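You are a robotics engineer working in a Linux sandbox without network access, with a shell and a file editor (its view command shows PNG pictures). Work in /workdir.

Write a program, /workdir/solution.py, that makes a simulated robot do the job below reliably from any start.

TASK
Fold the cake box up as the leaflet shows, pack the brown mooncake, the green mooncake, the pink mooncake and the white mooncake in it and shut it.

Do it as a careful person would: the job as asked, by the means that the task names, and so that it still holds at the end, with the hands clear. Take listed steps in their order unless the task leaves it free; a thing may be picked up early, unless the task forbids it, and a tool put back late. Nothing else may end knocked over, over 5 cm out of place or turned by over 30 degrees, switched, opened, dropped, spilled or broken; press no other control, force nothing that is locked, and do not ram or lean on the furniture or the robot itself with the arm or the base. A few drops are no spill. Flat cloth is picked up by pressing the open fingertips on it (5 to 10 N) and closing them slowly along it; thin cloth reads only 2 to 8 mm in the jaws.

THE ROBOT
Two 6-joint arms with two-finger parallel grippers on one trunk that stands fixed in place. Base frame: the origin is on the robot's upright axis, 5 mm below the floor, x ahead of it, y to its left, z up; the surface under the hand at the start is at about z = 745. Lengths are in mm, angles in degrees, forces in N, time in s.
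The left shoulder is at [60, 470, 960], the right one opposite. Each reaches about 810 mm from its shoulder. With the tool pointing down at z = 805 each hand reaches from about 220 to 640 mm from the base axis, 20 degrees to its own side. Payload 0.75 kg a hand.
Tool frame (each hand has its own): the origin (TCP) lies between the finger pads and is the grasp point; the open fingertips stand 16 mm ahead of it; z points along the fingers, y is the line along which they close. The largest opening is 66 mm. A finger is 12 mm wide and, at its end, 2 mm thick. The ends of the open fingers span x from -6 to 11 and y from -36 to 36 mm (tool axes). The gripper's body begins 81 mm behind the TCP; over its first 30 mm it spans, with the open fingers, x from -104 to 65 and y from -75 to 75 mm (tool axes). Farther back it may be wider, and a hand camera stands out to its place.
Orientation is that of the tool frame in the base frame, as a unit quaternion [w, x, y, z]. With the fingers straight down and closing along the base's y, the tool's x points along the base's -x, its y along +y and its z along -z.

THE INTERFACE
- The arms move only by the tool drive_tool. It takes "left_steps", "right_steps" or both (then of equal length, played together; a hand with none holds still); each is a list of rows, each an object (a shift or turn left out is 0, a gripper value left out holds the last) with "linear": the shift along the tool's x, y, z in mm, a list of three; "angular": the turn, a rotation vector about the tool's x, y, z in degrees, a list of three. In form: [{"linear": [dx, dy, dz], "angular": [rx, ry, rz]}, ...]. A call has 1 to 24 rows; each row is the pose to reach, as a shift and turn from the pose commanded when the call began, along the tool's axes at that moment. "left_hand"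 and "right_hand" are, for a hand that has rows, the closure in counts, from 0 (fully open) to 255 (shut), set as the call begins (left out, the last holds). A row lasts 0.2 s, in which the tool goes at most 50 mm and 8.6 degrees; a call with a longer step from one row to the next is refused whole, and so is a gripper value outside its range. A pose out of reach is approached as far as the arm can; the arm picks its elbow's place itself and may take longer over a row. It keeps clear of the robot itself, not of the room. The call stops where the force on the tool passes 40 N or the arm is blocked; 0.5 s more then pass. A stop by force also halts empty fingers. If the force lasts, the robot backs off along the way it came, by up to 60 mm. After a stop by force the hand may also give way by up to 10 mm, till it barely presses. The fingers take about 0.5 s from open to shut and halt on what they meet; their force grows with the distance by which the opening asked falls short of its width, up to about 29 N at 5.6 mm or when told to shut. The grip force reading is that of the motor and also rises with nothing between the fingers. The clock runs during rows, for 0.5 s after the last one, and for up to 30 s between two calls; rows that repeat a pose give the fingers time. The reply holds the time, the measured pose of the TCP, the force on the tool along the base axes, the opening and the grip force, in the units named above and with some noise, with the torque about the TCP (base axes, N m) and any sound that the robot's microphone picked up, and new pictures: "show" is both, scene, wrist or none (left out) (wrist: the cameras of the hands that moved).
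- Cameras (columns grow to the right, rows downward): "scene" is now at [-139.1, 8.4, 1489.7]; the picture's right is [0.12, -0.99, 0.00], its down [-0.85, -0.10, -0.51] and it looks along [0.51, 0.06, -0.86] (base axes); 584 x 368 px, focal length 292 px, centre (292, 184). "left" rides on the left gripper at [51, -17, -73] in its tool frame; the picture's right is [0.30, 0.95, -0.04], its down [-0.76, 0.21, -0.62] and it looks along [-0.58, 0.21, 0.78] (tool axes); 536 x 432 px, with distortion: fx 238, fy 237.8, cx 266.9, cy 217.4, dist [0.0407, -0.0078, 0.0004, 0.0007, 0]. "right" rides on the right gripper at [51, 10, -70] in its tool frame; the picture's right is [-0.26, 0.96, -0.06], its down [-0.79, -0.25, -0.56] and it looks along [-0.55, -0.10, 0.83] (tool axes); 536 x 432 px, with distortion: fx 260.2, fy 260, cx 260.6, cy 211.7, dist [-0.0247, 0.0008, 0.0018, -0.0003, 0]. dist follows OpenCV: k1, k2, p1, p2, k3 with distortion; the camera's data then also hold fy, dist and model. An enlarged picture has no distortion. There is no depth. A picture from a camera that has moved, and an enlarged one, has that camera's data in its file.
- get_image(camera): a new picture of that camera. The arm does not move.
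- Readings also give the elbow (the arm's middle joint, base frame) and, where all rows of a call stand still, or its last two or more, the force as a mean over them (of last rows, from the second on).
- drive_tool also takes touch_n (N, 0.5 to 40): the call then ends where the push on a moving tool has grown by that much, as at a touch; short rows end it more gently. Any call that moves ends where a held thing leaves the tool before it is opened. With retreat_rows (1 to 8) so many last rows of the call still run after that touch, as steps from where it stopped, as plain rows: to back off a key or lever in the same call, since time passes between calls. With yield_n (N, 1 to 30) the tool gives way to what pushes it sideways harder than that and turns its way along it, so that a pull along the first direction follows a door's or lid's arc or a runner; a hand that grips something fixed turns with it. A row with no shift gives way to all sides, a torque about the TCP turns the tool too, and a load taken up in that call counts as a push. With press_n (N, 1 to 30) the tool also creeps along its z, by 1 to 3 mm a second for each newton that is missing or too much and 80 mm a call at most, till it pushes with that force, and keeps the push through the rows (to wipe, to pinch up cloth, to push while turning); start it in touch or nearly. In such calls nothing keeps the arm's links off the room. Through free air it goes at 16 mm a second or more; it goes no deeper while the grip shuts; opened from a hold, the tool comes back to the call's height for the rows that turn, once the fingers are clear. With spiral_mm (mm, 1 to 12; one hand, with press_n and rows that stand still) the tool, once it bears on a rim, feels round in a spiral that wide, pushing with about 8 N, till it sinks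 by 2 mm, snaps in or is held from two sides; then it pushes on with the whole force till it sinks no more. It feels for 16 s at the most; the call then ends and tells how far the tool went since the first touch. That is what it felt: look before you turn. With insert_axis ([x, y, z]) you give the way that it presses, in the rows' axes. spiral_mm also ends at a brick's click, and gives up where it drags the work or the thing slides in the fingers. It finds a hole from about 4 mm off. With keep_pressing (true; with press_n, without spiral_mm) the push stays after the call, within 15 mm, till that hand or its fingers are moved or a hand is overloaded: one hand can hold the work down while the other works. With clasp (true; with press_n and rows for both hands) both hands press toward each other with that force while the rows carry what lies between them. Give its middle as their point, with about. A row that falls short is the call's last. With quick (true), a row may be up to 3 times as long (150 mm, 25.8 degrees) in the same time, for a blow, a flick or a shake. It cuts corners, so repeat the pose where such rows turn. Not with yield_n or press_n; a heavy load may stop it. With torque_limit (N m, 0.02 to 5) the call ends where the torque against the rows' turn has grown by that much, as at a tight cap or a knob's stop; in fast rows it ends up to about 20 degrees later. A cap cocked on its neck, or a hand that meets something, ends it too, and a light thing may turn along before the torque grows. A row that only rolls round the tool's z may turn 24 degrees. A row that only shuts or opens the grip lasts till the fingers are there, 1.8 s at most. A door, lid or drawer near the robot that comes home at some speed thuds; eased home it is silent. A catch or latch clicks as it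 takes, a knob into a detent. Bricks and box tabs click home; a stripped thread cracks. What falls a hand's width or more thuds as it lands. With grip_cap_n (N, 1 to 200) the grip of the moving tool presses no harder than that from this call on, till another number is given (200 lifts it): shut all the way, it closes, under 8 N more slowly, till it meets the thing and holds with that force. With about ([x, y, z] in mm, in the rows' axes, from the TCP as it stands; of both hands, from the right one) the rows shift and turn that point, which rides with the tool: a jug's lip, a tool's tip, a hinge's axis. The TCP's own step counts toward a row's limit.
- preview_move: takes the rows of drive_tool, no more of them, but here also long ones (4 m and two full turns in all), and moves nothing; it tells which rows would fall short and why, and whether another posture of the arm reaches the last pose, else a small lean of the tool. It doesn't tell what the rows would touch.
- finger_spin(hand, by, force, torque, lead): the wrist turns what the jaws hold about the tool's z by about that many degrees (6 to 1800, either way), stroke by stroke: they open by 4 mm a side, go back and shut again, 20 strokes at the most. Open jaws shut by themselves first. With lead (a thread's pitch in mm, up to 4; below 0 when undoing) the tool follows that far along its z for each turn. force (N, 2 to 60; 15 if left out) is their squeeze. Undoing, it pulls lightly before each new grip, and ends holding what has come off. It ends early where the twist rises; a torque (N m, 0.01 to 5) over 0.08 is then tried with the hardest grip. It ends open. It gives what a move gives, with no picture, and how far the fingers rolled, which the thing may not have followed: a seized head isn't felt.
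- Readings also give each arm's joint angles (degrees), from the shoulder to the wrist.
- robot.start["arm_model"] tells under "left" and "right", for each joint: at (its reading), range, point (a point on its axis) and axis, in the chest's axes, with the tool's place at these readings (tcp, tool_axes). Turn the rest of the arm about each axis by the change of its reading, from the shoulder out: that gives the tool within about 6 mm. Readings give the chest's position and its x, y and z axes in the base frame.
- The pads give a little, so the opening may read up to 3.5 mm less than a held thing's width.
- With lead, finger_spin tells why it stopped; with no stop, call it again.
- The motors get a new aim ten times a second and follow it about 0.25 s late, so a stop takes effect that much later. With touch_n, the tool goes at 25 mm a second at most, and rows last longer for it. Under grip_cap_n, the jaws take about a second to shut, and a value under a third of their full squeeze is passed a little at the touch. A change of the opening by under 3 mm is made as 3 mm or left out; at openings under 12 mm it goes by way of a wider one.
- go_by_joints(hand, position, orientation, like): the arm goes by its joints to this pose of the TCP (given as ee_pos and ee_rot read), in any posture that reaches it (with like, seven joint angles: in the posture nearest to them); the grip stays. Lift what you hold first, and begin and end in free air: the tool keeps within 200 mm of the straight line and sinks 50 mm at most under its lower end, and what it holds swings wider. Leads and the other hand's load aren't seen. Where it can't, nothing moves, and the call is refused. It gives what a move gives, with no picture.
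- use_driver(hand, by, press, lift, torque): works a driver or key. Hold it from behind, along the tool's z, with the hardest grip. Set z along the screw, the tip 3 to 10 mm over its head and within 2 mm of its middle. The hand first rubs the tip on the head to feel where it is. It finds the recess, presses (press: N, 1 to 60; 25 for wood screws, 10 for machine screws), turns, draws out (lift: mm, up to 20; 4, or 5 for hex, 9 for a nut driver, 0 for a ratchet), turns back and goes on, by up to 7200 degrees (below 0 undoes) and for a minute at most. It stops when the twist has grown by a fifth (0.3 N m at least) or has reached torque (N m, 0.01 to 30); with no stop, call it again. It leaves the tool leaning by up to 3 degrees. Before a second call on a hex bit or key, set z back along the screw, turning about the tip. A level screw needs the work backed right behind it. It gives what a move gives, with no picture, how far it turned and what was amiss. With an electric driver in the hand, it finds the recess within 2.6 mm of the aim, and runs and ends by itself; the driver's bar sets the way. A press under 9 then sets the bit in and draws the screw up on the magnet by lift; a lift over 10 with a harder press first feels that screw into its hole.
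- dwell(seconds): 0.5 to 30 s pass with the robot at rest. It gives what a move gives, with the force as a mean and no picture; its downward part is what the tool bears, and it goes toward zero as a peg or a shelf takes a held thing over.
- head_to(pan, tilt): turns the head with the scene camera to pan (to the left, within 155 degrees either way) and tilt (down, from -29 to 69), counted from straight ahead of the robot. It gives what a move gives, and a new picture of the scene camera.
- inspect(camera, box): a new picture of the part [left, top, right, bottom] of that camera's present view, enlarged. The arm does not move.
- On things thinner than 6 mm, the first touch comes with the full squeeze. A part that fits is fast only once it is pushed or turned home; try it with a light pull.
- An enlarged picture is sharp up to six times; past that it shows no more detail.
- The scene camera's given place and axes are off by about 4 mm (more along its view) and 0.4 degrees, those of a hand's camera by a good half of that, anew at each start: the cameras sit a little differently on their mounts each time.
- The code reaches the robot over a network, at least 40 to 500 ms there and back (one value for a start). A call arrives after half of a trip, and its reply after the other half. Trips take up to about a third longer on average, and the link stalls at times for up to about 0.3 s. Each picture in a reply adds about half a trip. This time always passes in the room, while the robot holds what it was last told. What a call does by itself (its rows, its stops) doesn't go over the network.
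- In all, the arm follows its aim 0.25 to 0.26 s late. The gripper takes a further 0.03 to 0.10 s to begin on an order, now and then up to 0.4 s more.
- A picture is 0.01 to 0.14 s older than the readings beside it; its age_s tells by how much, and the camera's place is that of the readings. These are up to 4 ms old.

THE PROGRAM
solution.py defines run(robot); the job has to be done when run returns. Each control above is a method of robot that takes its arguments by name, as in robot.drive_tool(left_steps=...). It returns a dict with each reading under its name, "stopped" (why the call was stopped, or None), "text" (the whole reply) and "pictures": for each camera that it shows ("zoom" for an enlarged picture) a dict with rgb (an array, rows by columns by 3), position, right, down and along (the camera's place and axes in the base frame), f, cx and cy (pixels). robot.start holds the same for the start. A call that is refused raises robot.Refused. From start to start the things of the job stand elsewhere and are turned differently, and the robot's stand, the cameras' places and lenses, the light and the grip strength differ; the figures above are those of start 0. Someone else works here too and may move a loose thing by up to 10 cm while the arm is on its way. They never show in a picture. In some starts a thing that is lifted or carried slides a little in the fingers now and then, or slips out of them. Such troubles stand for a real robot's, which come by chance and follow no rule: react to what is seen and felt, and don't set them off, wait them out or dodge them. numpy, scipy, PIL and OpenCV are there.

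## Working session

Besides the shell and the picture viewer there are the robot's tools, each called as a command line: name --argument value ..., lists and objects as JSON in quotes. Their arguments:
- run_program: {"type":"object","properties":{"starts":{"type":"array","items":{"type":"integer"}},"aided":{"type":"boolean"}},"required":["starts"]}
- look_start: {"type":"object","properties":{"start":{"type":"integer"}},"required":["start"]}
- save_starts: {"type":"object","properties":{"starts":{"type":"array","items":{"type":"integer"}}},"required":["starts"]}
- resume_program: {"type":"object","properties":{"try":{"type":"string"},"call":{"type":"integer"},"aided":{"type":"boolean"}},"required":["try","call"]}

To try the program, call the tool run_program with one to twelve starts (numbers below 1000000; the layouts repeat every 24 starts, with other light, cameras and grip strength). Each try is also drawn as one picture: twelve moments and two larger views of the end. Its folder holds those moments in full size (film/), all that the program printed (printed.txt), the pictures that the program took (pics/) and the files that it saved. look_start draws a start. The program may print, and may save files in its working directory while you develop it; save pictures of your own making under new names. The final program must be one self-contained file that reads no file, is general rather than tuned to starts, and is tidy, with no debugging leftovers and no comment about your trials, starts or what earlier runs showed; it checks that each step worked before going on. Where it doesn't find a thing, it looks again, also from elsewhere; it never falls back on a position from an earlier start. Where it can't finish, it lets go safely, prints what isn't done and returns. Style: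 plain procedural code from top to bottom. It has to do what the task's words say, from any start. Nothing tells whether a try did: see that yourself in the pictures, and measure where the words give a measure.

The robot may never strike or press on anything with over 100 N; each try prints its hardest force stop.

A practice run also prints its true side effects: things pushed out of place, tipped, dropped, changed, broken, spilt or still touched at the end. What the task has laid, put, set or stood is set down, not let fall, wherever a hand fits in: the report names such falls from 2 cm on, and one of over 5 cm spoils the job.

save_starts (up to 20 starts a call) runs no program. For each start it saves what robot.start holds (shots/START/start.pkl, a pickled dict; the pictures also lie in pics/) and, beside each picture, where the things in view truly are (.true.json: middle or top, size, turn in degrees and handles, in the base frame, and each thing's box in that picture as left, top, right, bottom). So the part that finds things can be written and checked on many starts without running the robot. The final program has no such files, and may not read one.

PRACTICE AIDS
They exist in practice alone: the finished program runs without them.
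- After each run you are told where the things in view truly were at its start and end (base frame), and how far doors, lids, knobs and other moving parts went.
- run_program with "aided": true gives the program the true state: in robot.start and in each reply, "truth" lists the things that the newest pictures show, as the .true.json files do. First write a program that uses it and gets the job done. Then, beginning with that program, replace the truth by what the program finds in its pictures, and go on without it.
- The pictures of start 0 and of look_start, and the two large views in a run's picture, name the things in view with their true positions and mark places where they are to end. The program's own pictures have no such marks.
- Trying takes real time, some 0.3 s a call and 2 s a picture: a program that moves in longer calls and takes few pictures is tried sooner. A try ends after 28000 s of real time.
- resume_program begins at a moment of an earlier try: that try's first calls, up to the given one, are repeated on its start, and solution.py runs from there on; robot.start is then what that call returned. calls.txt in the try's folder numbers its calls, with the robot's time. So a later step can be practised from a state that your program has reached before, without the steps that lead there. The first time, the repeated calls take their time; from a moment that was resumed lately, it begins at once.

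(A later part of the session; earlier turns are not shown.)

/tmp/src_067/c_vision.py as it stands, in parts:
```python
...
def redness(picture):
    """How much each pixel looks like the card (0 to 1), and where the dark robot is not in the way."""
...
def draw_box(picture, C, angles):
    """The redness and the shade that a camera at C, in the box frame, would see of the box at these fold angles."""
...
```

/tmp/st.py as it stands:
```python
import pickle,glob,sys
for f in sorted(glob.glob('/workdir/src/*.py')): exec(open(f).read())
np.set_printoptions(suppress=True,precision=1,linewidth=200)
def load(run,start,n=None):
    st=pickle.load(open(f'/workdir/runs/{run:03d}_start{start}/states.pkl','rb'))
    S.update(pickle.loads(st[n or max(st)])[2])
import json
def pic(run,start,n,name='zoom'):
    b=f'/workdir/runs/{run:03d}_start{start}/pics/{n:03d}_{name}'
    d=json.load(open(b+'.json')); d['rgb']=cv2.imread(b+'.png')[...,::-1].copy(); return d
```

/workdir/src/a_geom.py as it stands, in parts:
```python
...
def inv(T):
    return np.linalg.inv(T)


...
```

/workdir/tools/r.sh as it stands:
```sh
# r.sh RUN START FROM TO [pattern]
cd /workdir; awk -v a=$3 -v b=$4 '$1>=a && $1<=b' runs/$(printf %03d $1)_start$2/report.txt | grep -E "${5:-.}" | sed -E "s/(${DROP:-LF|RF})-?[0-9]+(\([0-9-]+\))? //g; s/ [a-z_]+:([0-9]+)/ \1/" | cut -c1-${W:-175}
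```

run_program --starts '[50,80,69,70,48,30,33,37,38]' --aided true

```text
start 50: the program ran to its end; ended at 1486 s after 771 calls; force stops 0; side effects: none; picture: runs/069_start50/film.png
truly, at the start (base frame, mm): cake box middle [381.0, 364.0, 745.0], turned -17.0 degrees; brown mooncake middle [579.0, 55.0, 758.0], turned -123.0 degrees; cake box inside top [382.0, 366.0, 747.0], turned -17.0 degrees; green mooncake middle [510.0, 165.0, 758.0], turned -58.0 degrees; pink mooncake middle [605.0, -133.0, 758.0], turned 92.0 degrees; white mooncake middle [420.0, 26.0, 758.0], turned 105.0 degrees; cake box front wall middle [352.0, 266.0, 745.0], turned to -0.0 degrees (shut 90.0, open 0.0); cake box wall top middle [343.0, 239.0, 745.0], turned to -0.0 degrees (shut 90.0, open 0.0); cake box left front ear middle [244.0, 298.0, 745.0], turned to -0.0 degrees (shut 90.0, open 0.0); cake box inner wall middle [335.0, 211.0, 745.0], turned to -0.0 degrees (shut 90.0, open 0.0); cake box left side middle [274.0, 397.0, 745.0], turned to -0.0 degrees (shut 90.0, open 0.0); cake box right front ear middle [459.0, 234.0, 745.0], turned to -0.0 degrees (shut 90.0, open 0.0); cake box right side middle [489.0, 332.0, 745.0], turned to -0.0 degrees (shut 90.0, open 0.0); cake box back wall middle [411.0, 462.0, 745.0], turned to -0.0 degrees (shut 90.0, open 0.0); cake box left back ear middle [303.0, 494.0, 745.0], turned to 0.0 degrees (shut 90.0, open 0.0); cake box right back ear middle [518.0, 429.0, 745.0], turned to 0.0 degrees (shut 90.0, open 0.0)
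truly, at the end (base frame, mm): cake box middle [381.0, -25.0, 745.0], turned -3.0 degrees
truly, parts that move: cake box front wall turns from 90 (shut) to 0 (open) degrees: -0 at the start, -2.5 to 91.6 on the way, 89.5 at the end; cake box wall top turns from 90 (shut) to 0 (open) degrees: -0 at the start, -0.1 to 86.8 on the way, 84.9 at the end; cake box left front ear turns from 90 (shut) to 0 (open) degrees: -0 at the start, -19.9 to 147.8 on the way, 89.6 at the end; cake box inner wall turns from 90 (shut) to 0 (open) degrees: -0 at the start, -0 to 123.5 on the way, 94.3 at the end; cake box left side turns from 90 (shut) to 0 (open) degrees: -0 at the start, -0 to 143.5 on the way, 89 at the end; cake box right front ear turns from 90 (shut) to 0 (open) degrees: -0 at the start, -18.1 to 146.8 on the way, 89.6 at the end; cake box right side turns from 90 (shut) to 0 (open) degrees: -0 at the start, -0 to 143.2 on the way, 89.4 at the end; cake box back wall turns from 90 (shut) to 0 (open) degrees: -0 at the start, -2.1 to 90.5 on the way, 87.7 at the end
done

start 80: the program ran to its end; ended at 1613 s after 827 calls; force stops 0; side effects: none; picture: runs/069_start80/film.png
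truly, at the start (base frame, mm): cake box middle [490.0, 354.0, 737.0], turned 23.0 degrees; brown mooncake middle [445.0, 134.0, 748.0], turned 106.0 degrees; cake box inside top [489.0, 355.0, 738.0], turned 23.0 degrees; green mooncake middle [389.0, 42.0, 748.0], turned -179.0 degrees; pink mooncake middle [512.0, 0.0, 748.0], turned 134.0 degrees; white mooncake middle [312.0, 213.0, 748.0], turned 155.0 degrees; cake box left side middle [386.0, 311.0, 737.0], turned to -0.0 degrees (shut 90.0, open 0.0); cake box left back ear middle [347.0, 405.0, 737.0], turned to 0.0 degrees (shut 90.0, open 0.0); cake box left front ear middle [426.0, 216.0, 737.0], turned to -0.0 degrees (shut 90.0, open 0.0); cake box back wall middle [450.0, 448.0, 737.0], turned to -0.0 degrees (shut 90.0, open 0.0); cake box left lid wing middle [318.0, 502.0, 737.0], turned to 0.0 degrees (shut 90.0, open 0.0); cake box front wall middle [529.0, 259.0, 737.0], turned to -0.0 degrees (shut 90.0, open 0.0); cake box wall top middle [540.0, 233.0, 737.0], turned to -0.0 degrees (shut 90.0, open 0.0); cake box lid middle [413.0, 538.0, 737.0], turned to 0.0 degrees (shut 90.0, open 0.0); cake box inner wall middle [551.0, 206.0, 737.0], turned to -0.0 degrees (shut 90.0, open 0.0); cake box right side middle [593.0, 397.0, 737.0], turned to -0.0 degrees (shut 90.0, open 0.0)
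truly, at the end (base frame, mm): cake box middle [380.0, -34.0, 737.0], turned -2.0 degrees
truly, parts that move: cake box left side turns from 90 (shut) to 0 (open) degrees: -0 at the start, -0 to 143.1 on the way, 88.7 at the end; cake box left back ear turns from 90 (shut) to 0 (open) degrees: 0 at the start, -18.7 to 148.5 on the way, 90 at the end; cake box left front ear turns from 90 (shut) to 0 (open) degrees: -0 at the start, -18.8 to 148.1 on the way, 89.6 at the end; cake box back wall turns from 90 (shut) to 0 (open) degrees: -0 at the start, -2.2 to 90.5 on the way, 87.7 at the end; cake box left lid wing turns from 90 (shut) to 0 (open) degrees: 0 at the start, 0 to 152.2 on the way, 87.9 at the end; cake box front wall turns from 90 (shut) to 0 (open) degrees: -0 at the start, -2.9 to 92.3 on the way, 89.6 at the end; cake box wall top turns from 90 (shut) to 0 (open) degrees: -0 at the start, -0.1 to 79.8 on the way, 76.9 at the end; cake box lid turns from 90 (shut) to 0 (open) degrees: 0 at the start, -0.6 to 92.9 on the way, 92.9 at the end
done

start 69: the program ran to its end; ended at 1544 s after 780 calls; force stops 1, the hardest at 46 N; side effects: none; picture: runs/069_start69/film.png
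truly, at the start (base frame, mm): cake box middle [377.0, 345.0, 734.0], turned -3.0 degrees; brown mooncake middle [471.0, 108.0, 747.0], turned -57.0 degrees; cake box inside top [377.0, 347.0, 736.0], turned -3.0 degrees; green mooncake middle [365.0, 22.0, 747.0], turned 164.0 degrees; pink mooncake middle [293.0, 4.0, 747.0], turned -21.0 degrees; white mooncake middle [530.0, 207.0, 747.0], turned 43.0 degrees; cake box back wall middle [382.0, 447.0, 734.0], turned to -0.0 degrees (shut 90.0, open 0.0); cake box inner wall middle [370.0, 186.0, 734.0], turned to -0.0 degrees (shut 90.0, open 0.0); cake box left side middle [265.0, 350.0, 734.0], turned to -0.0 degrees (shut 90.0, open 0.0); cake box left back ear middle [270.0, 452.0, 734.0], turned to 0.0 degrees (shut 90.0, open 0.0); cake box wall top middle [371.0, 214.0, 734.0], turned to -0.0 degrees (shut 90.0, open 0.0); cake box right side middle [489.0, 340.0, 734.0], turned to -0.0 degrees (shut 90.0, open 0.0); cake box right back ear middle [494.0, 441.0, 734.0], turned to 0.0 degrees (shut 90.0, open 0.0); cake box lid middle [387.0, 544.0, 734.0], turned to 0.0 degrees (shut 90.0, open 0.0); cake box front wall middle [372.0, 243.0, 734.0], turned to -0.0 degrees (shut 90.0, open 0.0); cake box left lid wing middle [286.0, 552.0, 734.0], turned to 0.0 degrees (shut 90.0, open 0.0)
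truly, at the end (base frame, mm): cake box middle [376.0, -33.0, 734.0], turned -2.0 degrees
truly, parts that move: cake box back wall turns from 90 (shut) to 0 (open) degrees: -0 at the start, -2.2 to 90.5 on the way, 88 at the end; cake box inner wall turns from 90 (shut) to 0 (open) degrees: -0 at the start, -0 to 124.2 on the way, 97.5 at the end; cake box left side turns from 90 (shut) to 0 (open) degrees: -0 at the start, -0 to 142.1 on the way, 88.9 at the end; cake box left back ear turns from 90 (shut) to 0 (open) degrees: 0 at the start, -16.2 to 148.2 on the way, 89.7 at the end; cake box wall top turns from 90 (shut) to 0 (open) degrees: -0 at the start, -0.1 to 84.1 on the way, 81.6 at the end; cake box right side turns from 90 (shut) to 0 (open) degrees: -0 at the start, -0 to 139.6 on the way, 89.4 at the end; cake box right back ear turns from 90 (shut) to 0 (open) degrees: 0 at the start, -10.2 to 149.7 on the way, 89.7 at the end; cake box lid turns from 90 (shut) to 0 (open) degrees: 0 at the start, -0.5 to 93 on the way, 93 at the end
done

start 70: the program ran to its end; ended at 744 s after 361 calls; force stops 0; side effects: cake box lid is still touched; picture: runs/069_start70/film.png
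truly, at the start (base frame, mm): cake box middle [484.0, 246.0, 749.0], turned 2.0 degrees; brown mooncake middle [537.0, -91.0, 761.0], turned 34.0 degrees; cake box inside top [484.0, 248.0, 751.0], turned 2.0 degrees; green mooncake middle [400.0, -31.0, 761.0], turned 15.0 degrees; pink mooncake middle [460.0, 22.0, 761.0], turned -170.0 degrees; white mooncake middle [417.0, -115.0, 761.0], turned -117.0 degrees; cake box left front ear middle [375.0, 141.0, 749.0], turned to -0.0 degrees (shut 90.0, open 0.0); cake box left side middle [372.0, 243.0, 749.0], turned to -0.0 degrees (shut 90.0, open 0.0); cake box front wall middle [487.0, 144.0, 749.0], turned to -0.0 degrees (shut 90.0, open 0.0); cake box wall top middle [488.0, 115.0, 749.0], turned to -0.0 degrees (shut 90.0, open 0.0); cake box left back ear middle [370.0, 345.0, 749.0], turned to 0.0 degrees (shut 90.0, open 0.0); cake box inner wall middle [489.0, 87.0, 749.0], turned to -0.0 degrees (shut 90.0, open 0.0); cake box back wall middle [481.0, 348.0, 749.0], turned to -0.0 degrees (shut 90.0, open 0.0); cake box left lid wing middle [377.0, 446.0, 749.0], turned to 0.0 degrees (shut 90.0, open 0.0); cake box right front ear middle [599.0, 147.0, 749.0], turned to -0.0 degrees (shut 90.0, open 0.0); cake box right side middle [596.0, 249.0, 749.0], turned to -0.0 degrees (shut 90.0, open 0.0)
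truly, at the end (base frame, mm): cake box middle [424.0, -13.0, 749.0], turned -2.0 degrees; brown mooncake middle [530.0, -273.0, 761.0], turned 19.0 degrees; cake box inside top [424.0, -12.0, 751.0], turned -2.0 degrees; green mooncake middle [619.0, -252.0, 761.0], turned -56.0 degrees; pink mooncake middle [572.0, -118.0, 761.0], turned -166.0 degrees; white mooncake middle [559.0, -202.0, 761.0], turned -114.0 degrees; cake box lid middle [430.0, 186.0, 749.0], turned to 0.0 degrees (shut 90.0, open 0.0); cake box back wall middle [427.0, 89.0, 749.0], turned to -0.0 degrees (shut 90.0, open 0.0); cake box right lid wing middle [531.0, 186.0, 749.0], turned to 0.1 degrees (shut 90.0, open 0.0); cake box right back ear middle [519.0, 86.0, 774.0], turned to -2.6 degrees (shut 90.0, open 0.0); cake box lid flap middle [432.0, 278.0, 749.0], turned to 0.0 degrees (shut 90.0, open 0.0); cake box left lid wing middle [328.0, 192.0, 749.0], turned to 0.1 degrees (shut 90.0, open 0.0); cake box left back ear middle [329.0, 91.0, 773.0], turned to -6.5 degrees (shut 90.0, open 0.0); cake box right side middle [514.0, -16.0, 775.0], turned to 81.2 degrees (shut 90.0, open 0.0); cake box left side middle [329.0, -11.0, 774.0], turned to 71.6 degrees (shut 90.0, open 0.0); cake box left front ear middle [355.0, -83.0, 783.0], turned to 92.6 degrees (shut 90.0, open 0.0)
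truly, parts that move: cake box left front ear turns from 90 (shut) to 0 (open) degrees: -0 at the start, -23 to 153.2 on the way, 92.6 at the end; cake box left side turns from 90 (shut) to 0 (open) degrees: -0 at the start, -0 to 144.6 on the way, 71.6 at the end; cake box front wall turns from 90 (shut) to 0 (open) degrees: -0 at the start, -0 to 0.5 on the way, 0.4 at the end; cake box wall top turns from 90 (shut) to 0 (open) degrees: -0 at the start, -0.1 to -0 on the way, -0 at the end; cake box left back ear turns from 90 (shut) to 0 (open) degrees: 0 at the start, -22.9 to 0 on the way, -6.5 at the end; cake box inner wall turns from 90 (shut) to 0 (open) degrees: -0 at the start, -0 to 0.1 on the way, 0 at the end; cake box back wall turns from 90 (shut) to 0 (open) degrees: -0 at the start, -2.3 to -0 on the way, -0 at the end; cake box left lid wing turns from 90 (shut) to 0 (open) degrees: 0 at the start, 0 to 0.1 on the way, 0.1 at the end
FAILED 361 RuntimeError("the left front ear doesn't stay in")

start 48: the program ran to its end; ended at 1589 s after 754 calls; force stops 0; side effects: none; picture: runs/069_start48/film.png
truly, at the start (base frame, mm): cake box middle [538.0, 267.0, 747.0], turned -20.0 degrees; brown mooncake middle [523.0, -210.0, 759.0], turned -67.0 degrees; cake box inside top [538.0, 269.0, 748.0], turned -20.0 degrees; green mooncake middle [382.0, 49.0, 759.0], turned -173.0 degrees; pink mooncake middle [393.0, -256.0, 759.0], turned -83.0 degrees; white mooncake middle [564.0, 18.0, 759.0], turned 136.0 degrees; cake box left front ear middle [397.0, 210.0, 747.0], turned to -0.0 degrees (shut 90.0, open 0.0); cake box left side middle [432.0, 306.0, 747.0], turned to -0.0 degrees (shut 90.0, open 0.0); cake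 box front wall middle [502.0, 171.0, 747.0], turned to -0.0 degrees (shut 90.0, open 0.0); cake box wall top middle [492.0, 144.0, 747.0], turned to -0.0 degrees (shut 90.0, open 0.0); cake box inner wall middle [483.0, 118.0, 747.0], turned to -0.0 degrees (shut 90.0, open 0.0); cake box left back ear middle [467.0, 401.0, 747.0], turned to 0.0 degrees (shut 90.0, open 0.0); cake box back wall middle [573.0, 363.0, 747.0], turned to -0.0 degrees (shut 90.0, open 0.0); cake box right front ear middle [607.0, 133.0, 747.0], turned to -0.0 degrees (shut 90.0, open 0.0); cake box right side middle [643.0, 229.0, 747.0], turned to -0.0 degrees (shut 90.0, open 0.0); cake box left lid wing middle [512.0, 492.0, 747.0], turned to 0.0 degrees (shut 90.0, open 0.0)
truly, at the end (base frame, mm): cake box middle [440.0, -32.0, 747.0], turned -4.0 degrees
truly, parts that move: cake box left front ear turns from 90 (shut) to 0 (open) degrees: -0 at the start, -23.3 to 147.9 on the way, 89.6 at the end; cake box left side turns from 90 (shut) to 0 (open) degrees: -0 at the start, -0 to 144.7 on the way, 89 at the end; cake box front wall turns from 90 (shut) to 0 (open) degrees: -0 at the start, -4.2 to 92.5 on the way, 89.5 at the end; cake box wall top turns from 90 (shut) to 0 (open) degrees: -0 at the start, -0.1 to 86.5 on the way, 84.5 at the end; cake box inner wall turns from 90 (shut) to 0 (open) degrees: -0 at the start, -0 to 119.2 on the way, 94.7 at the end; cake box left back ear turns from 90 (shut) to 0 (open) degrees: 0 at the start, -23.3 to 147.9 on the way, 89.5 at the end; cake box back wall turns from 90 (shut) to 0 (open) degrees: -0 at the start, -3.2 to 90.5 on the way, 88.1 at the end; cake box right front ear turns from 90 (shut) to 0 (open) degrees: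 -0 at the start, -11.4 to 149 on the way, 89.6 at the end
done

start 30: the program ran to its end; ended at 1526 s after 799 calls; force stops 0; side effects: none; picture: runs/069_start30/film.png
truly, at the start (base frame, mm): cake box middle [398.0, 308.0, 741.0], turned 46.0 degrees; brown mooncake middle [321.0, -23.0, 753.0], turned -119.0 degrees; cake box inside top [397.0, 310.0, 742.0], turned 46.0 degrees; green mooncake middle [479.0, -309.0, 753.0], turned 41.0 degrees; pink mooncake middle [409.0, -289.0, 753.0], turned -88.0 degrees; white mooncake middle [467.0, -64.0, 753.0], turned 174.0 degrees; cake box left front ear middle [396.0, 157.0, 741.0], turned to -0.0 degrees (shut 90.0, open 0.0); cake box left side middle [321.0, 227.0, 741.0], turned to 0.0 degrees (shut 90.0, open 0.0); cake box front wall middle [473.0, 238.0, 741.0], turned to -0.0 degrees (shut 90.0, open 0.0); cake box left back ear middle [248.0, 297.0, 741.0], turned to 0.0 degrees (shut 90.0, open 0.0); cake box wall top middle [494.0, 218.0, 741.0], turned to -0.0 degrees (shut 90.0, open 0.0); cake box inner wall middle [514.0, 198.0, 741.0], turned to -0.0 degrees (shut 90.0, open 0.0); cake box back wall middle [324.0, 379.0, 741.0], turned to -0.0 degrees (shut 90.0, open 0.0); cake box left lid wing middle [182.0, 374.0, 741.0], turned to 0.0 degrees (shut 90.0, open 0.0); cake box right front ear middle [550.0, 319.0, 741.0], turned to -0.0 degrees (shut 90.0, open 0.0); cake box right side middle [476.0, 390.0, 741.0], turned to -0.0 degrees (shut 90.0, open 0.0)
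truly, at the end (base frame, mm): cake box middle [376.0, -28.0, 741.0], turned -4.0 degrees
truly, parts that move: cake box left front ear turns from 90 (shut) to 0 (open) degrees: -0 at the start, -15.6 to 147.5 on the way, 89.6 at the end; cake box left side turns from 90 (shut) to 0 (open) degrees: 0 at the start, 0 to 141.9 on the way, 88.9 at the end; cake box front wall turns from 90 (shut) to 0 (open) degrees: -0 at the start, -4.4 to 91.6 on the way, 89.5 at the end; cake box left back ear turns from 90 (shut) to 0 (open) degrees: 0 at the start, -15.6 to 148.2 on the way, 89.7 at the end; cake box wall top turns from 90 (shut) to 0 (open) degrees: -0 at the start, -0.1 to 83.7 on the way, 81.9 at the end; cake box inner wall turns from 90 (shut) to 0 (open) degrees: -0 at the start, -0 to 120.6 on the way, 97.3 at the end; cake box back wall turns from 90 (shut) to 0 (open) degrees: -0 at the start, -2.3 to 90.5 on the way, 87.8 at the end; cake box left lid wing turns from 90 (shut) to 0 (open) degrees: 0 at the start, 0 to 155.7 on the way, 90.7 at the end
done

start 33: the program ran to its end; ended at 993 s after 489 calls; force stops 1, the hardest at 40 N; side effects: none; picture: runs/069_start33/film.png
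truly, at the start (base frame, mm): cake box middle [428.0, 171.0, 737.0], turned 41.0 degrees; brown mooncake middle [642.0, -82.0, 748.0], turned 98.0 degrees; cake box inside top [427.0, 172.0, 739.0], turned 41.0 degrees; green mooncake middle [296.0, -74.0, 748.0], turned 46.0 degrees; pink mooncake middle [396.0, -180.0, 748.0], turned 100.0 degrees; white mooncake middle [465.0, -273.0, 748.0], turned -97.0 degrees; cake box left side middle [344.0, 97.0, 737.0], turned to 0.0 degrees (shut 90.0, open 0.0); cake box left back ear middle [277.0, 173.0, 737.0], turned to 0.0 degrees (shut 90.0, open 0.0); cake box left front ear middle [412.0, 20.0, 737.0], turned to -0.0 degrees (shut 90.0, open 0.0); cake box left lid wing middle [218.0, 256.0, 737.0], turned to 0.0 degrees (shut 90.0, open 0.0); cake box back wall middle [360.0, 248.0, 737.0], turned to -0.0 degrees (shut 90.0, open 0.0); cake box front wall middle [496.0, 94.0, 737.0], turned to -0.0 degrees (shut 90.0, open 0.0); cake box wall top middle [515.0, 73.0, 737.0], turned to -0.0 degrees (shut 90.0, open 0.0); cake box lid middle [296.0, 320.0, 737.0], turned to -0.0 degrees (shut 90.0, open 0.0); cake box inner wall middle [534.0, 52.0, 737.0], turned to -0.0 degrees (shut 90.0, open 0.0); cake box right side middle [512.0, 245.0, 737.0], turned to -0.0 degrees (shut 90.0, open 0.0)
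truly, at the end (base frame, mm): cake box middle [380.0, -308.0, 737.0], turned 3.0 degrees; brown mooncake middle [612.0, -129.0, 748.0], turned 67.0 degrees; cake box inside top [380.0, -307.0, 739.0], turned 3.0 degrees; green mooncake middle [556.0, -339.0, 748.0], turned -7.0 degrees; pink mooncake middle [515.0, -206.0, 748.0], turned 139.0 degrees; white mooncake middle [495.0, -288.0, 748.0], turned -71.0 degrees; cake box lid flap middle [364.0, -19.0, 760.0], turned to 7.2 degrees (shut 90.0, open 0.0); cake box inner wall middle [385.0, -396.0, 795.0], turned to 72.2 degrees (shut 90.0, open 0.0); cake box right back ear middle [437.0, -228.0, 766.0], turned to 83.3 degrees (shut 90.0, open 0.0); cake box left back ear middle [315.0, -235.0, 766.0], turned to 82.7 degrees (shut 90.0, open 0.0); cake box right side middle [470.0, -303.0, 763.0], turned to 82.7 degrees (shut 90.0, open 0.0); cake box left side middle [291.0, -314.0, 763.0], turned to 83.9 degrees (shut 90.0, open 0.0); cake box right front ear middle [445.0, -381.0, 766.0], turned to 84.6 degrees (shut 90.0, open 0.0); cake box wall top middle [387.0, -418.0, 780.0], turned to 30.4 degrees (shut 90.0, open 0.0); cake box left front ear middle [325.0, -388.0, 766.0], turned to 84.2 degrees (shut 90.0, open 0.0); cake box back wall middle [374.0, -206.0, 738.0], turned to 0.7 degrees (shut 90.0, open 0.0)
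truly, parts that move: cake box left side turns from 90 (shut) to 0 (open) degrees: 0 at the start, 0 to 143.7 on the way, 83.9 at the end; cake box left back ear turns from 90 (shut) to 0 (open) degrees: 0 at the start, -20.5 to 148.4 on the way, 82.7 at the end; cake box left front ear turns from 90 (shut) to 0 (open) degrees: -0 at the start, -20.5 to 148 on the way, 84.2 at the end; cake box left lid wing turns from 90 (shut) to 0 (open) degrees: 0 at the start, 0 to 0.3 on the way, 0.3 at the end; cake box back wall turns from 90 (shut) to 0 (open) degrees: -0 at the start, -2.2 to 15.1 on the way, 0.7 at the end; cake box front wall turns from 90 (shut) to 0 (open) degrees: -0 at the start, -3 to 92.1 on the way, 89.7 at the end; cake box wall top turns from 90 (shut) to 0 (open) degrees: -0 at the start, -0.4 to 56 on the way, 30.4 at the end; cake box lid turns from 90 (shut) to 0 (open) degrees: -0 at the start, -0 to 18.1 on the way, 10.8 at the end
FAILED 489 RuntimeError('stopped in row 5 (left hand): the force on the tool passed its limit at 40 N (the readings are from after the stop); the commanded pose

start 37: the program ran to its end; ended at 1504 s after 744 calls; force stops 0; side effects: none; picture: runs/069_start37/film.png
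truly, at the start (base frame, mm): cake box middle [433.0, 76.0, 742.0], turned 20.0 degrees; brown mooncake middle [263.0, -230.0, 755.0], turned 6.0 degrees; cake box inside top [433.0, 77.0, 744.0], turned 20.0 degrees; green mooncake middle [437.0, -328.0, 755.0], turned -60.0 degrees; pink mooncake middle [557.0, -183.0, 755.0], turned 54.0 degrees; white mooncake middle [360.0, -149.0, 755.0], turned 117.0 degrees; cake box left side middle [328.0, 37.0, 742.0], turned to -0.0 degrees (shut 90.0, open 0.0); cake box left front ear middle [363.0, -59.0, 742.0], turned to -0.0 degrees (shut 90.0, open 0.0); cake box left back ear middle [293.0, 133.0, 742.0], turned to 0.0 degrees (shut 90.0, open 0.0); cake box front wall middle [468.0, -21.0, 742.0], turned to -0.0 degrees (shut 90.0, open 0.0); cake box wall top middle [478.0, -48.0, 742.0], turned to -0.0 degrees (shut 90.0, open 0.0); cake box back wall middle [398.0, 172.0, 742.0], turned to -0.0 degrees (shut 90.0, open 0.0); cake box inner wall middle [488.0, -74.0, 742.0], turned to -0.0 degrees (shut 90.0, open 0.0); cake box left lid wing middle [269.0, 231.0, 742.0], turned to 0.0 degrees (shut 90.0, open 0.0); cake box lid middle [365.0, 263.0, 742.0], turned to 0.0 degrees (shut 90.0, open 0.0); cake box right side middle [539.0, 114.0, 742.0], turned to -0.0 degrees (shut 90.0, open 0.0)
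truly, at the end (base frame, mm): cake box middle [378.0, -29.0, 742.0], turned -3.0 degrees
truly, parts that move: cake box left side turns from 90 (shut) to 0 (open) degrees: -0 at the start, -0 to 141.9 on the way, 88.9 at the end; cake box left front ear turns from 90 (shut) to 0 (open) degrees: -0 at the start, -15.6 to 148 on the way, 89.6 at the end; cake box left back ear turns from 90 (shut) to 0 (open) degrees: 0 at the start, -15.6 to 148.2 on the way, 89.9 at the end; cake box front wall turns from 90 (shut) to 0 (open) degrees: -0 at the start, -1.6 to 91.4 on the way, 89.5 at the end; cake box wall top turns from 90 (shut) to 0 (open) degrees: -0 at the start, -0.1 to 85 on the way, 82.4 at the end; cake box back wall turns from 90 (shut) to 0 (open) degrees: -0 at the start, -1.6 to 90.5 on the way, 89.1 at the end; cake box inner wall turns from 90 (shut) to 0 (open) degrees: -0 at the start, -0 to 123.5 on the way, 96.7 at the end; cake box left lid wing turns from 90 (shut) to 0 (open) degrees: 0 at the start, 0 to 153.5 on the way, 87.9 at the end
done

start 38: the program ran to its end; ended at 1590 s after 762 calls; force stops 0; side effects: none; picture: runs/069_start38/film.png
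truly, at the start (base frame, mm): cake box middle [425.0, 167.0, 751.0], turned 21.0 degrees; brown mooncake middle [301.0, -47.0, 762.0], turned -23.0 degrees; cake box inside top [425.0, 169.0, 752.0], turned 21.0 degrees; green mooncake middle [405.0, -322.0, 762.0], turned 106.0 degrees; pink mooncake middle [591.0, -75.0, 762.0], turned -75.0 degrees; white mooncake middle [378.0, -120.0, 762.0], turned 135.0 degrees; cake box left side middle [321.0, 126.0, 751.0], turned to -0.0 degrees (shut 90.0, open 0.0); cake box left front ear middle [358.0, 31.0, 751.0], turned to -0.0 degrees (shut 90.0, open 0.0); cake box left back ear middle [284.0, 221.0, 751.0], turned to 0.0 degrees (shut 90.0, open 0.0); cake box front wall middle [462.0, 72.0, 751.0], turned to -0.0 degrees (shut 90.0, open 0.0); cake box wall top middle [473.0, 45.0, 751.0], turned to -0.0 degrees (shut 90.0, open 0.0); cake box back wall middle [388.0, 262.0, 751.0], turned to -0.0 degrees (shut 90.0, open 0.0); cake box inner wall middle [483.0, 18.0, 751.0], turned to -0.0 degrees (shut 90.0, open 0.0); cake box right side middle [530.0, 208.0, 751.0], turned to -0.0 degrees (shut 90.0, open 0.0); cake box left lid wing middle [257.0, 319.0, 751.0], turned to 0.0 degrees (shut 90.0, open 0.0); cake box right front ear middle [567.0, 112.0, 751.0], turned to -0.0 degrees (shut 90.0, open 0.0)
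truly, at the end (base frame, mm): cake box middle [375.0, -27.0, 751.0], turned -2.0 degrees
truly, parts that move: cake box left side turns from 90 (shut) to 0 (open) degrees: -0 at the start, -0 to 142.6 on the way, 89.1 at the end; cake box left front ear turns from 90 (shut) to 0 (open) degrees: -0 at the start, -17.5 to 147.7 on the way, 89.6 at the end; cake box left back ear turns from 90 (shut) to 0 (open) degrees: 0 at the start, -17.5 to 148.3 on the way, 90.7 at the end; cake box front wall turns from 90 (shut) to 0 (open) degrees: -0 at the start, -2.5 to 90.6 on the way, 89.4 at the end; cake box wall top turns from 90 (shut) to 0 (open) degrees: -0 at the start, -0.1 to 88.1 on the way, 85.6 at the end; cake box back wall turns from 90 (shut) to 0 (open) degrees: -0 at the start, -2.7 to 90.5 on the way, 88.6 at the end; cake box inner wall turns from 90 (shut) to 0 (open) degrees: -0 at the start, -0 to 131.5 on the way, 93.6 at the end; cake box right side turns from 90 (shut) to 0 (open) degrees: -0 at the start, -0 to 141.6 on the way, 89.4 at the end
done
```

```bash
cd /workdir && grep " == " runs/069_start{70,33}/report.txt | tr '\n' ';'; echo; DROP='xx' W=150 sh tools/r.sh 69 70 280 361 'turn_ear|L |!!' | head -24; echo; DROP='LB|RB' W=150 sh tools/r.sh 69 33 415 490 | grep -v "left the tool" | tail -52; grep -B4 -A2 "passed its limit" runs/069_start69/report.txt | cut -c1-160 | head -9
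```

```text
runs/069_start70/report.txt:152 == step 1 t333 real 489;runs/069_start70/report.txt:278 == step 2 t557 real 892;runs/069_start33/report.txt:173 == step 1 t371 real 573;runs/069_start33/report.txt:300 == step 2 t604 real 987;runs/069_start33/report.txt:403 == step 3 t835 real 1362;
280 L 926 t560 at 425,211,-0 m0.01 LS83 RS84 LF-7 RF-3 LB-6 RB-3 | box 1,-2,-2 y-1 t0
300 L 1280 t595 at 429,9,-1 m0.01 LS83 RS84(81) LF-7 RF-3 LB-6 RB-3 | box -1,-1,-2 y-0 t0
317 L 1280 t623 at 425,-12,-1 m0.01 LS83 RS84(81) LF-7 RF-3 LB-6 RB-3 | box -0,-1,-2 y0 t0
323 . 1409 | r -96.0,-110.8,32.7 e -0.4,0.1,-0.1 g24/0 F 0,1,0
324 . 1410 | r -94.4,-112.6,30.8 e 1.2,-1.8,-2.0 g2/14 F 1,1,-1
326 . 1411 | r -68.4,-37.8,34.8 e 2.5,3.0,0.7 g2/13 F 1,1,-1
327 . 1412 | r -52.8,-70.1,35.2 e 0.4,-0.4,0.2 g12/0 F -0,-0,0
331 L 1426 t657 at 425,-12,-1 m0.02 LS78 RS84(81) LF-5(84) RF-3 LB-6 RB-3 | box -1,-1,-1 y-1 t0
333 . 1409 | r -97.2,-110.1,33.2 e 0.6,0.9,0.3 g25/0 F -0,0,0
334 . 1410 | r -97.9,-112.0,31.0 e -0.1,-1.0,-1.8 g0/26 F -0,0,-0
336 . 1411 | r -77.8,-39.2,33.7 e 2.5,-1.4,-0.0 g0/26 F 0,-1,2
337 . 1412 | r -56.3,-70.1,35.0 e 0.5,-0.3,-0.0 g12/0 F 1,1,-1
341 L 1426 t685 at 425,-12,-1 m0.04 LS83(70) RS84(81) LF-6(91) RF-3 LB-6 RB-3 | box -1,-1,-2 y-1 t0
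343 . 1409 | r -95.4,-111.0,33.8 e -0.2,-0.1,1.0 g24/0 F -0,0,1
344 . 1410 | r -94.6,-111.7,31.9 e 0.7,-0.8,-0.9 g0/25 F 0,0,-0
346 . 1411 | r -79.6,-37.1,33.6 e 1.7,-0.7,0.1 g0/26 F 0,-0,0
347 . 1412 | r -53.7,-69.9,35.6 e -0.4,-0.1,0.6 g12/0 F -0,-0,0
351 L 1426 t714 at 425,-12,-1 m0.03 LS86(71) RS84(81) LF-7(92) RF-3 LB-6 RB-3 | box -1,-1,-2 y-1 t0
353 . 1409 | r -93.9,-110.8,33.0 e -0.4,0.0,0.2 g24/0 F 0,1,1
354 . 1410 | r -93.5,-112.2,31.3 e -0.0,-1.4,-1.5 g0/0 F 1,1,-1
356 . 1411 | r -77.7,-37.6,33.5 e 1.5,-1.2,-0.0 g0/0 F 0,-0,-0
357 . 1412 | r -51.4,-69.2,35.8 e -0.2,0.6,0.8 g12/0 F -0,-0,1
361 L 1426 t744 at 425,-12,-1 m0.03 LS86(72) RS84(81) LF-6(93) RF-3 LB-6 RB-3 | box -1,-1,-2 y-1 t0
361 !! FAILED the left front ear doesn't stay in

419 . 1345 | r 1.8,-142.5,18.9 e 1.8,-0.5,0.3 g51/0 F 1,0,3
420 . 1346 | r 1.7,-144.5,21.3 e 1.7,0.5,0.1 g58/0 F 1,1,3
421 . 1348 | r 2.2,-155.1,0.9 e 2.2,-0.6,1.9 g66/0 F -2,-2,9
422 . 1338 | r 2.1,-151.9,0.3 e 2.1,-0.1,1.3 g56/0 F 0,-1,12
423 . 1338 | r 1.9,-148.9,0.4 e 1.9,-1.6,1.4 g50/0 F 0,-1,12
424 . 1338 | r 2.1,-146.0,0.5 e 2.1,-3.3,1.5 g44/6 F 1,-1,11
425 . 1343 | r 2.0,-135.0,10.7 e 2.0,2.7,-4.0 g29/0 F 2,1,6
426 . 1345 | r 2.0,-136.3,13.1 e 2.0,-1.0,0.6 g34/0 F 1,0,1
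427 . 1346 | r 2.1,-138.0,15.2 e 2.1,0.2,0.0 g40/0 F 1,1,5
428 . 1348 | r 3.5,-148.6,1.0 e 3.5,-2.6,2.0 g51/6 F -2,-2,9
429 . 1351 | r 1.1,-145.6,4.3 e 1.1,0.4,0.3 g49/0 F 0,-0,1
433 L 1506 t889 at 390,-6,-2 m0.00 LS81 RS80 LF84 RF85 WT-5(-0) IW40(35) | box -8,-0,-1 y-0 t0
435 . 1324 | r 0.4,-155.2,3.7 e 0.4,-0.8,-0.0 g66/0 F -0,-0,0
436 . 1325 | r 0.3,-154.8,-0.8 e 0.3,-0.3,1.4 g66/0 F 0,-0,3
437 . 1326 | r 0.5,-154.7,-1.0 e 0.5,-0.2,1.2 g66/0 F 0,0,14
438 . 1338 | r 0.3,-150.6,-0.9 e 0.3,1.4,1.3 g57/0 F 0,0,15
439 . 1338 | r 0.1,-146.9,-0.7 e 0.1,0.5,1.3 g48/0 F -0,-0,16 R -1,-2,22
440 . 1338 | r 0.4,-142.4,-0.2 e 0.4,0.6,1.6 g39/2 F -0,-1,17
441 . 1338 | r 0.2,-138.7,-0.1 e 0.2,-0.3,1.5 g32/2 F -0,-0,16
442 . 1338 | r 0.1,-133.9,-0.1 e 0.1,0.0,1.4 g21/3 F 0,0,14
443 . 1338 | r 0.3,-130.2,0.3 e 0.3,-0.8,1.6 g14/8 F -0,-1,17
444 . 1338 | r 0.3,-129.8,0.3 e 0.3,-4.9,1.5 g13/9 F -0,-2,16 R -6,-8,24
445 . 1343 | r 1.2,-127.2,3.3 e 1.2,-0.6,-1.2 g2/8 F 1,1,11 R -9,-15,25
446 . 1345 | r 2.2,-126.3,4.9 e 2.2,-0.9,1.4 g6/0 F 0,-1,3
447 . 1346 | r 2.8,-126.7,7.2 e 2.8,1.7,1.1 g14/0 F 2,2,6
448 . 1348 | r 3.0,-131.9,1.1 e 3.0,0.8,2.1 g22/0 F -1,-1,6
449 . 1351 | r 0.5,-131.9,4.5 e 0.5,0.8,0.5 g23/0 F 1,0,-1
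453 L 1506 t923 at 393,5,-2 m0.01 LS81 RS80 LF84 RF85 WT16(9) IW49(56) | box -8,0,0 y-0 t0
455 . 1211 | l -14.4,27.2,5.3 e 0.6,2.2,-1.1 g0/0 F -0,0,0
456 . 1212 | l -14.3,27.4,2.4 e 0.7,2.4,2.0 g0/0 F -0,1,4
457 . 1213 | l -14.1,27.6,2.3 e 0.9,2.6,1.9 g0/0 F -1,2,16
459 . 1444 | r 22.4,-156.1,29.9 e 0.4,-0.7,-1.9 g66/0 F -2,-2,-0
460 . 1445 | r 33.4,-117.7,24.5 e 11.4,-10.3,-0.3 g66/0 F -3,-9,4
462 . 1449 | r 21.0,-59.4,54.7 e -1.0,-0.3,-0.8 g66/0 F -2,-4,-1
463 . 1452 | r 23.1,-64.2,50.7 e 1.1,-1.6,-0.3 g52/0 F -0,-1,0
464 . 1452 | r 23.2,-66.5,41.9 e 1.2,-3.9,-5.6 g49/2 F 3,3,6
465 . 1452 | r 23.4,-61.9,42.0 e 1.4,-0.2,2.0 g46/2 F 0,-1,11
466 . 1452 | r 23.6,-57.6,43.4 e 1.6,4.7,12.5 g42/0 F -2,-2,14
467 . 1452 | r 23.7,-57.1,39.7 e 1.7,8.1,14.8 g35/1 F -0,-0,11
468 . 1452 | r 23.8,-59.9,35.7 e 1.8,7.7,13.9 g30/11 F -0,-0,10
469 . 1452 | r 23.7,-62.6,34.0 e 1.7,7.5,15.2 g24/24 F -0,-0,10
470 . 1452 | r 23.9,-64.9,33.6 e 1.9,8.2,15.1 g19/25 F 0,1,9
471 !! attempt failed roll_front the inner wall didn't come down
479 . 1211 | l 19.6,110.8,4.8 e -0.4,0.8,-1.2 g0/6 F 0,0,-0
480 . 1212 | l 19.6,111.4,2.5 e -0.4,1.4,2.5 g0/6 F -1,1,5
481 . 1213 | l 19.8,111.6,2.5 e -0.2,1.6,2.5 g0/7 F -1,1,17 R -4,5,22
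482 . 1493 | r 19.6,-76.4,12.6 e -2.4,-3.3,-5.9 g20/1 F 0,0,-0
483 . 1493 | r 19.3,-76.0,11.4 e -2.7,-2.9,-7.1 g36/1 F 1,1,-1
484 . 1493 | r 19.3,-76.2,11.3 e -2.7,-3.1,-7.2 g50/1 F 1,1,-1
485 . 1493 | r 19.3,-76.8,11.2 e -2.7,-3.7,-7.3 g66/1 F 1,1,-1
489 !! 394 stopped in row 5 (left hand): the force on the tool passed its limit at 40 N (the readings are from after the 
489 !! FAILED stopped in row 5 (left hand): the force on the tool passed its limit at 40 N (the readings are from after the stop); the commanded pose 
519 . lift_panel:1338 | l -87.4,212.0,0.7 e -1.0,-2.0,1.7 g17/4 F -1,-1,10
520 . lift_panel:1338 | l -82.7,212.1,0.7 e -0.8,-1.9,1.7 g8/4 F -0,-1,9
521 . lift_panel:1338 | l -80.6,212.1,0.7 e -2.5,-1.9,1.7 g3/9 F -1,-1,12
522 . lift_panel:1343 | l -82.3,212.0,4.2 e -4.9,-2.0,3.4 g11/11 F -2,-1,7 R -13,8,29
523 !! lift_panel:1345 stopped in row 1 (left hand): the force on the tool passed its limit at 46 N (the readings are from after the 
523 !! attempt failed lift_panel stopped in row 1 (left hand): the force on the tool passed its limit at 46 N (th
524 . let_go:407 | l -81.6,212.3,9.9 e -0.8,0.5,-1.1 g21/2 F -1,0,-4
525 . let_go:407 | l -58.7,212.6,41.6 e -0.6,1.0,-1.1 g41/0 F -0,0,-3
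```

```bash
cd /workdir && cat > tools/lk.py <<'E'
"""lk.py RUN_DIR:N ... : shows looks with mask and fitted outline"""
exec(open('/tmp/st.py').read())
ims=[]
for a in sys.argv[1:]:
    r,n=a.split(':')
    L=[l for l in pickle.load(open(f'/workdir/runs/{r}/looks.pkl','rb')) if l['n']==int(n)][0]
    p=L['pic'];h=np.unpackbits(L['hidden'])[:p['rgb'][...,0].size].reshape(p['rgb'].shape[:2])>0
    d=draw_box(p,inv(L['box'])@L['C'],L['angles'])[...,0]
    im=p['rgb'][...,::-1].copy(); im[h]=im[h]*.6+(80,0,0)
    im[cv2.Canny(np.uint8(d*255),50,100)>0]=(0,255,0)
    ims.append(np.hstack([cv2.resize(im,(584,368)),cv2.resize(np.uint8(np.dstack([redness(p)[0]*255]*3)),(584,368))]))
cv2.imwrite('/tmp/a.png',np.vstack(ims))
E
python3 tools/lk.py 069_start70:331; cp /tmp/a.png /tmp/b.png; ls runs/069_start33/film; tail -22 runs/069_start33/calls.txt | cut -c1-150
```

```text
00_0s.png
01_39s.png
02_76s.png
03_102s.png
04_155s.png
05_224s.png
06_324s.png
07_451s.png
08_621s.png
09_729s.png
10_853s.png
11_993s.png
468 955.6 s drive_tool
469 957.1 s drive_tool
470 958.5 s drive_tool
471 960.5 s drive_tool
472 961.9 s drive_tool
473 963.4 s drive_tool
474 964.9 s drive_tool
475 968.6 s drive_tool
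476 969.5 s go_by_joints
477 972.5 s drive_tool
478 976.3 s drive_tool
479 977.9 s drive_tool
480 979.1 s drive_tool
481 980.4 s drive_tool
482 981.6 s drive_tool
483 982.9 s drive_tool
484 984.1 s drive_tool
485 985.4 s drive_tool
486 988.0 s drive_tool
487 988.9 s go_by_joints
488 991.0 s drive_tool
489 992.5 s drive_tool
```

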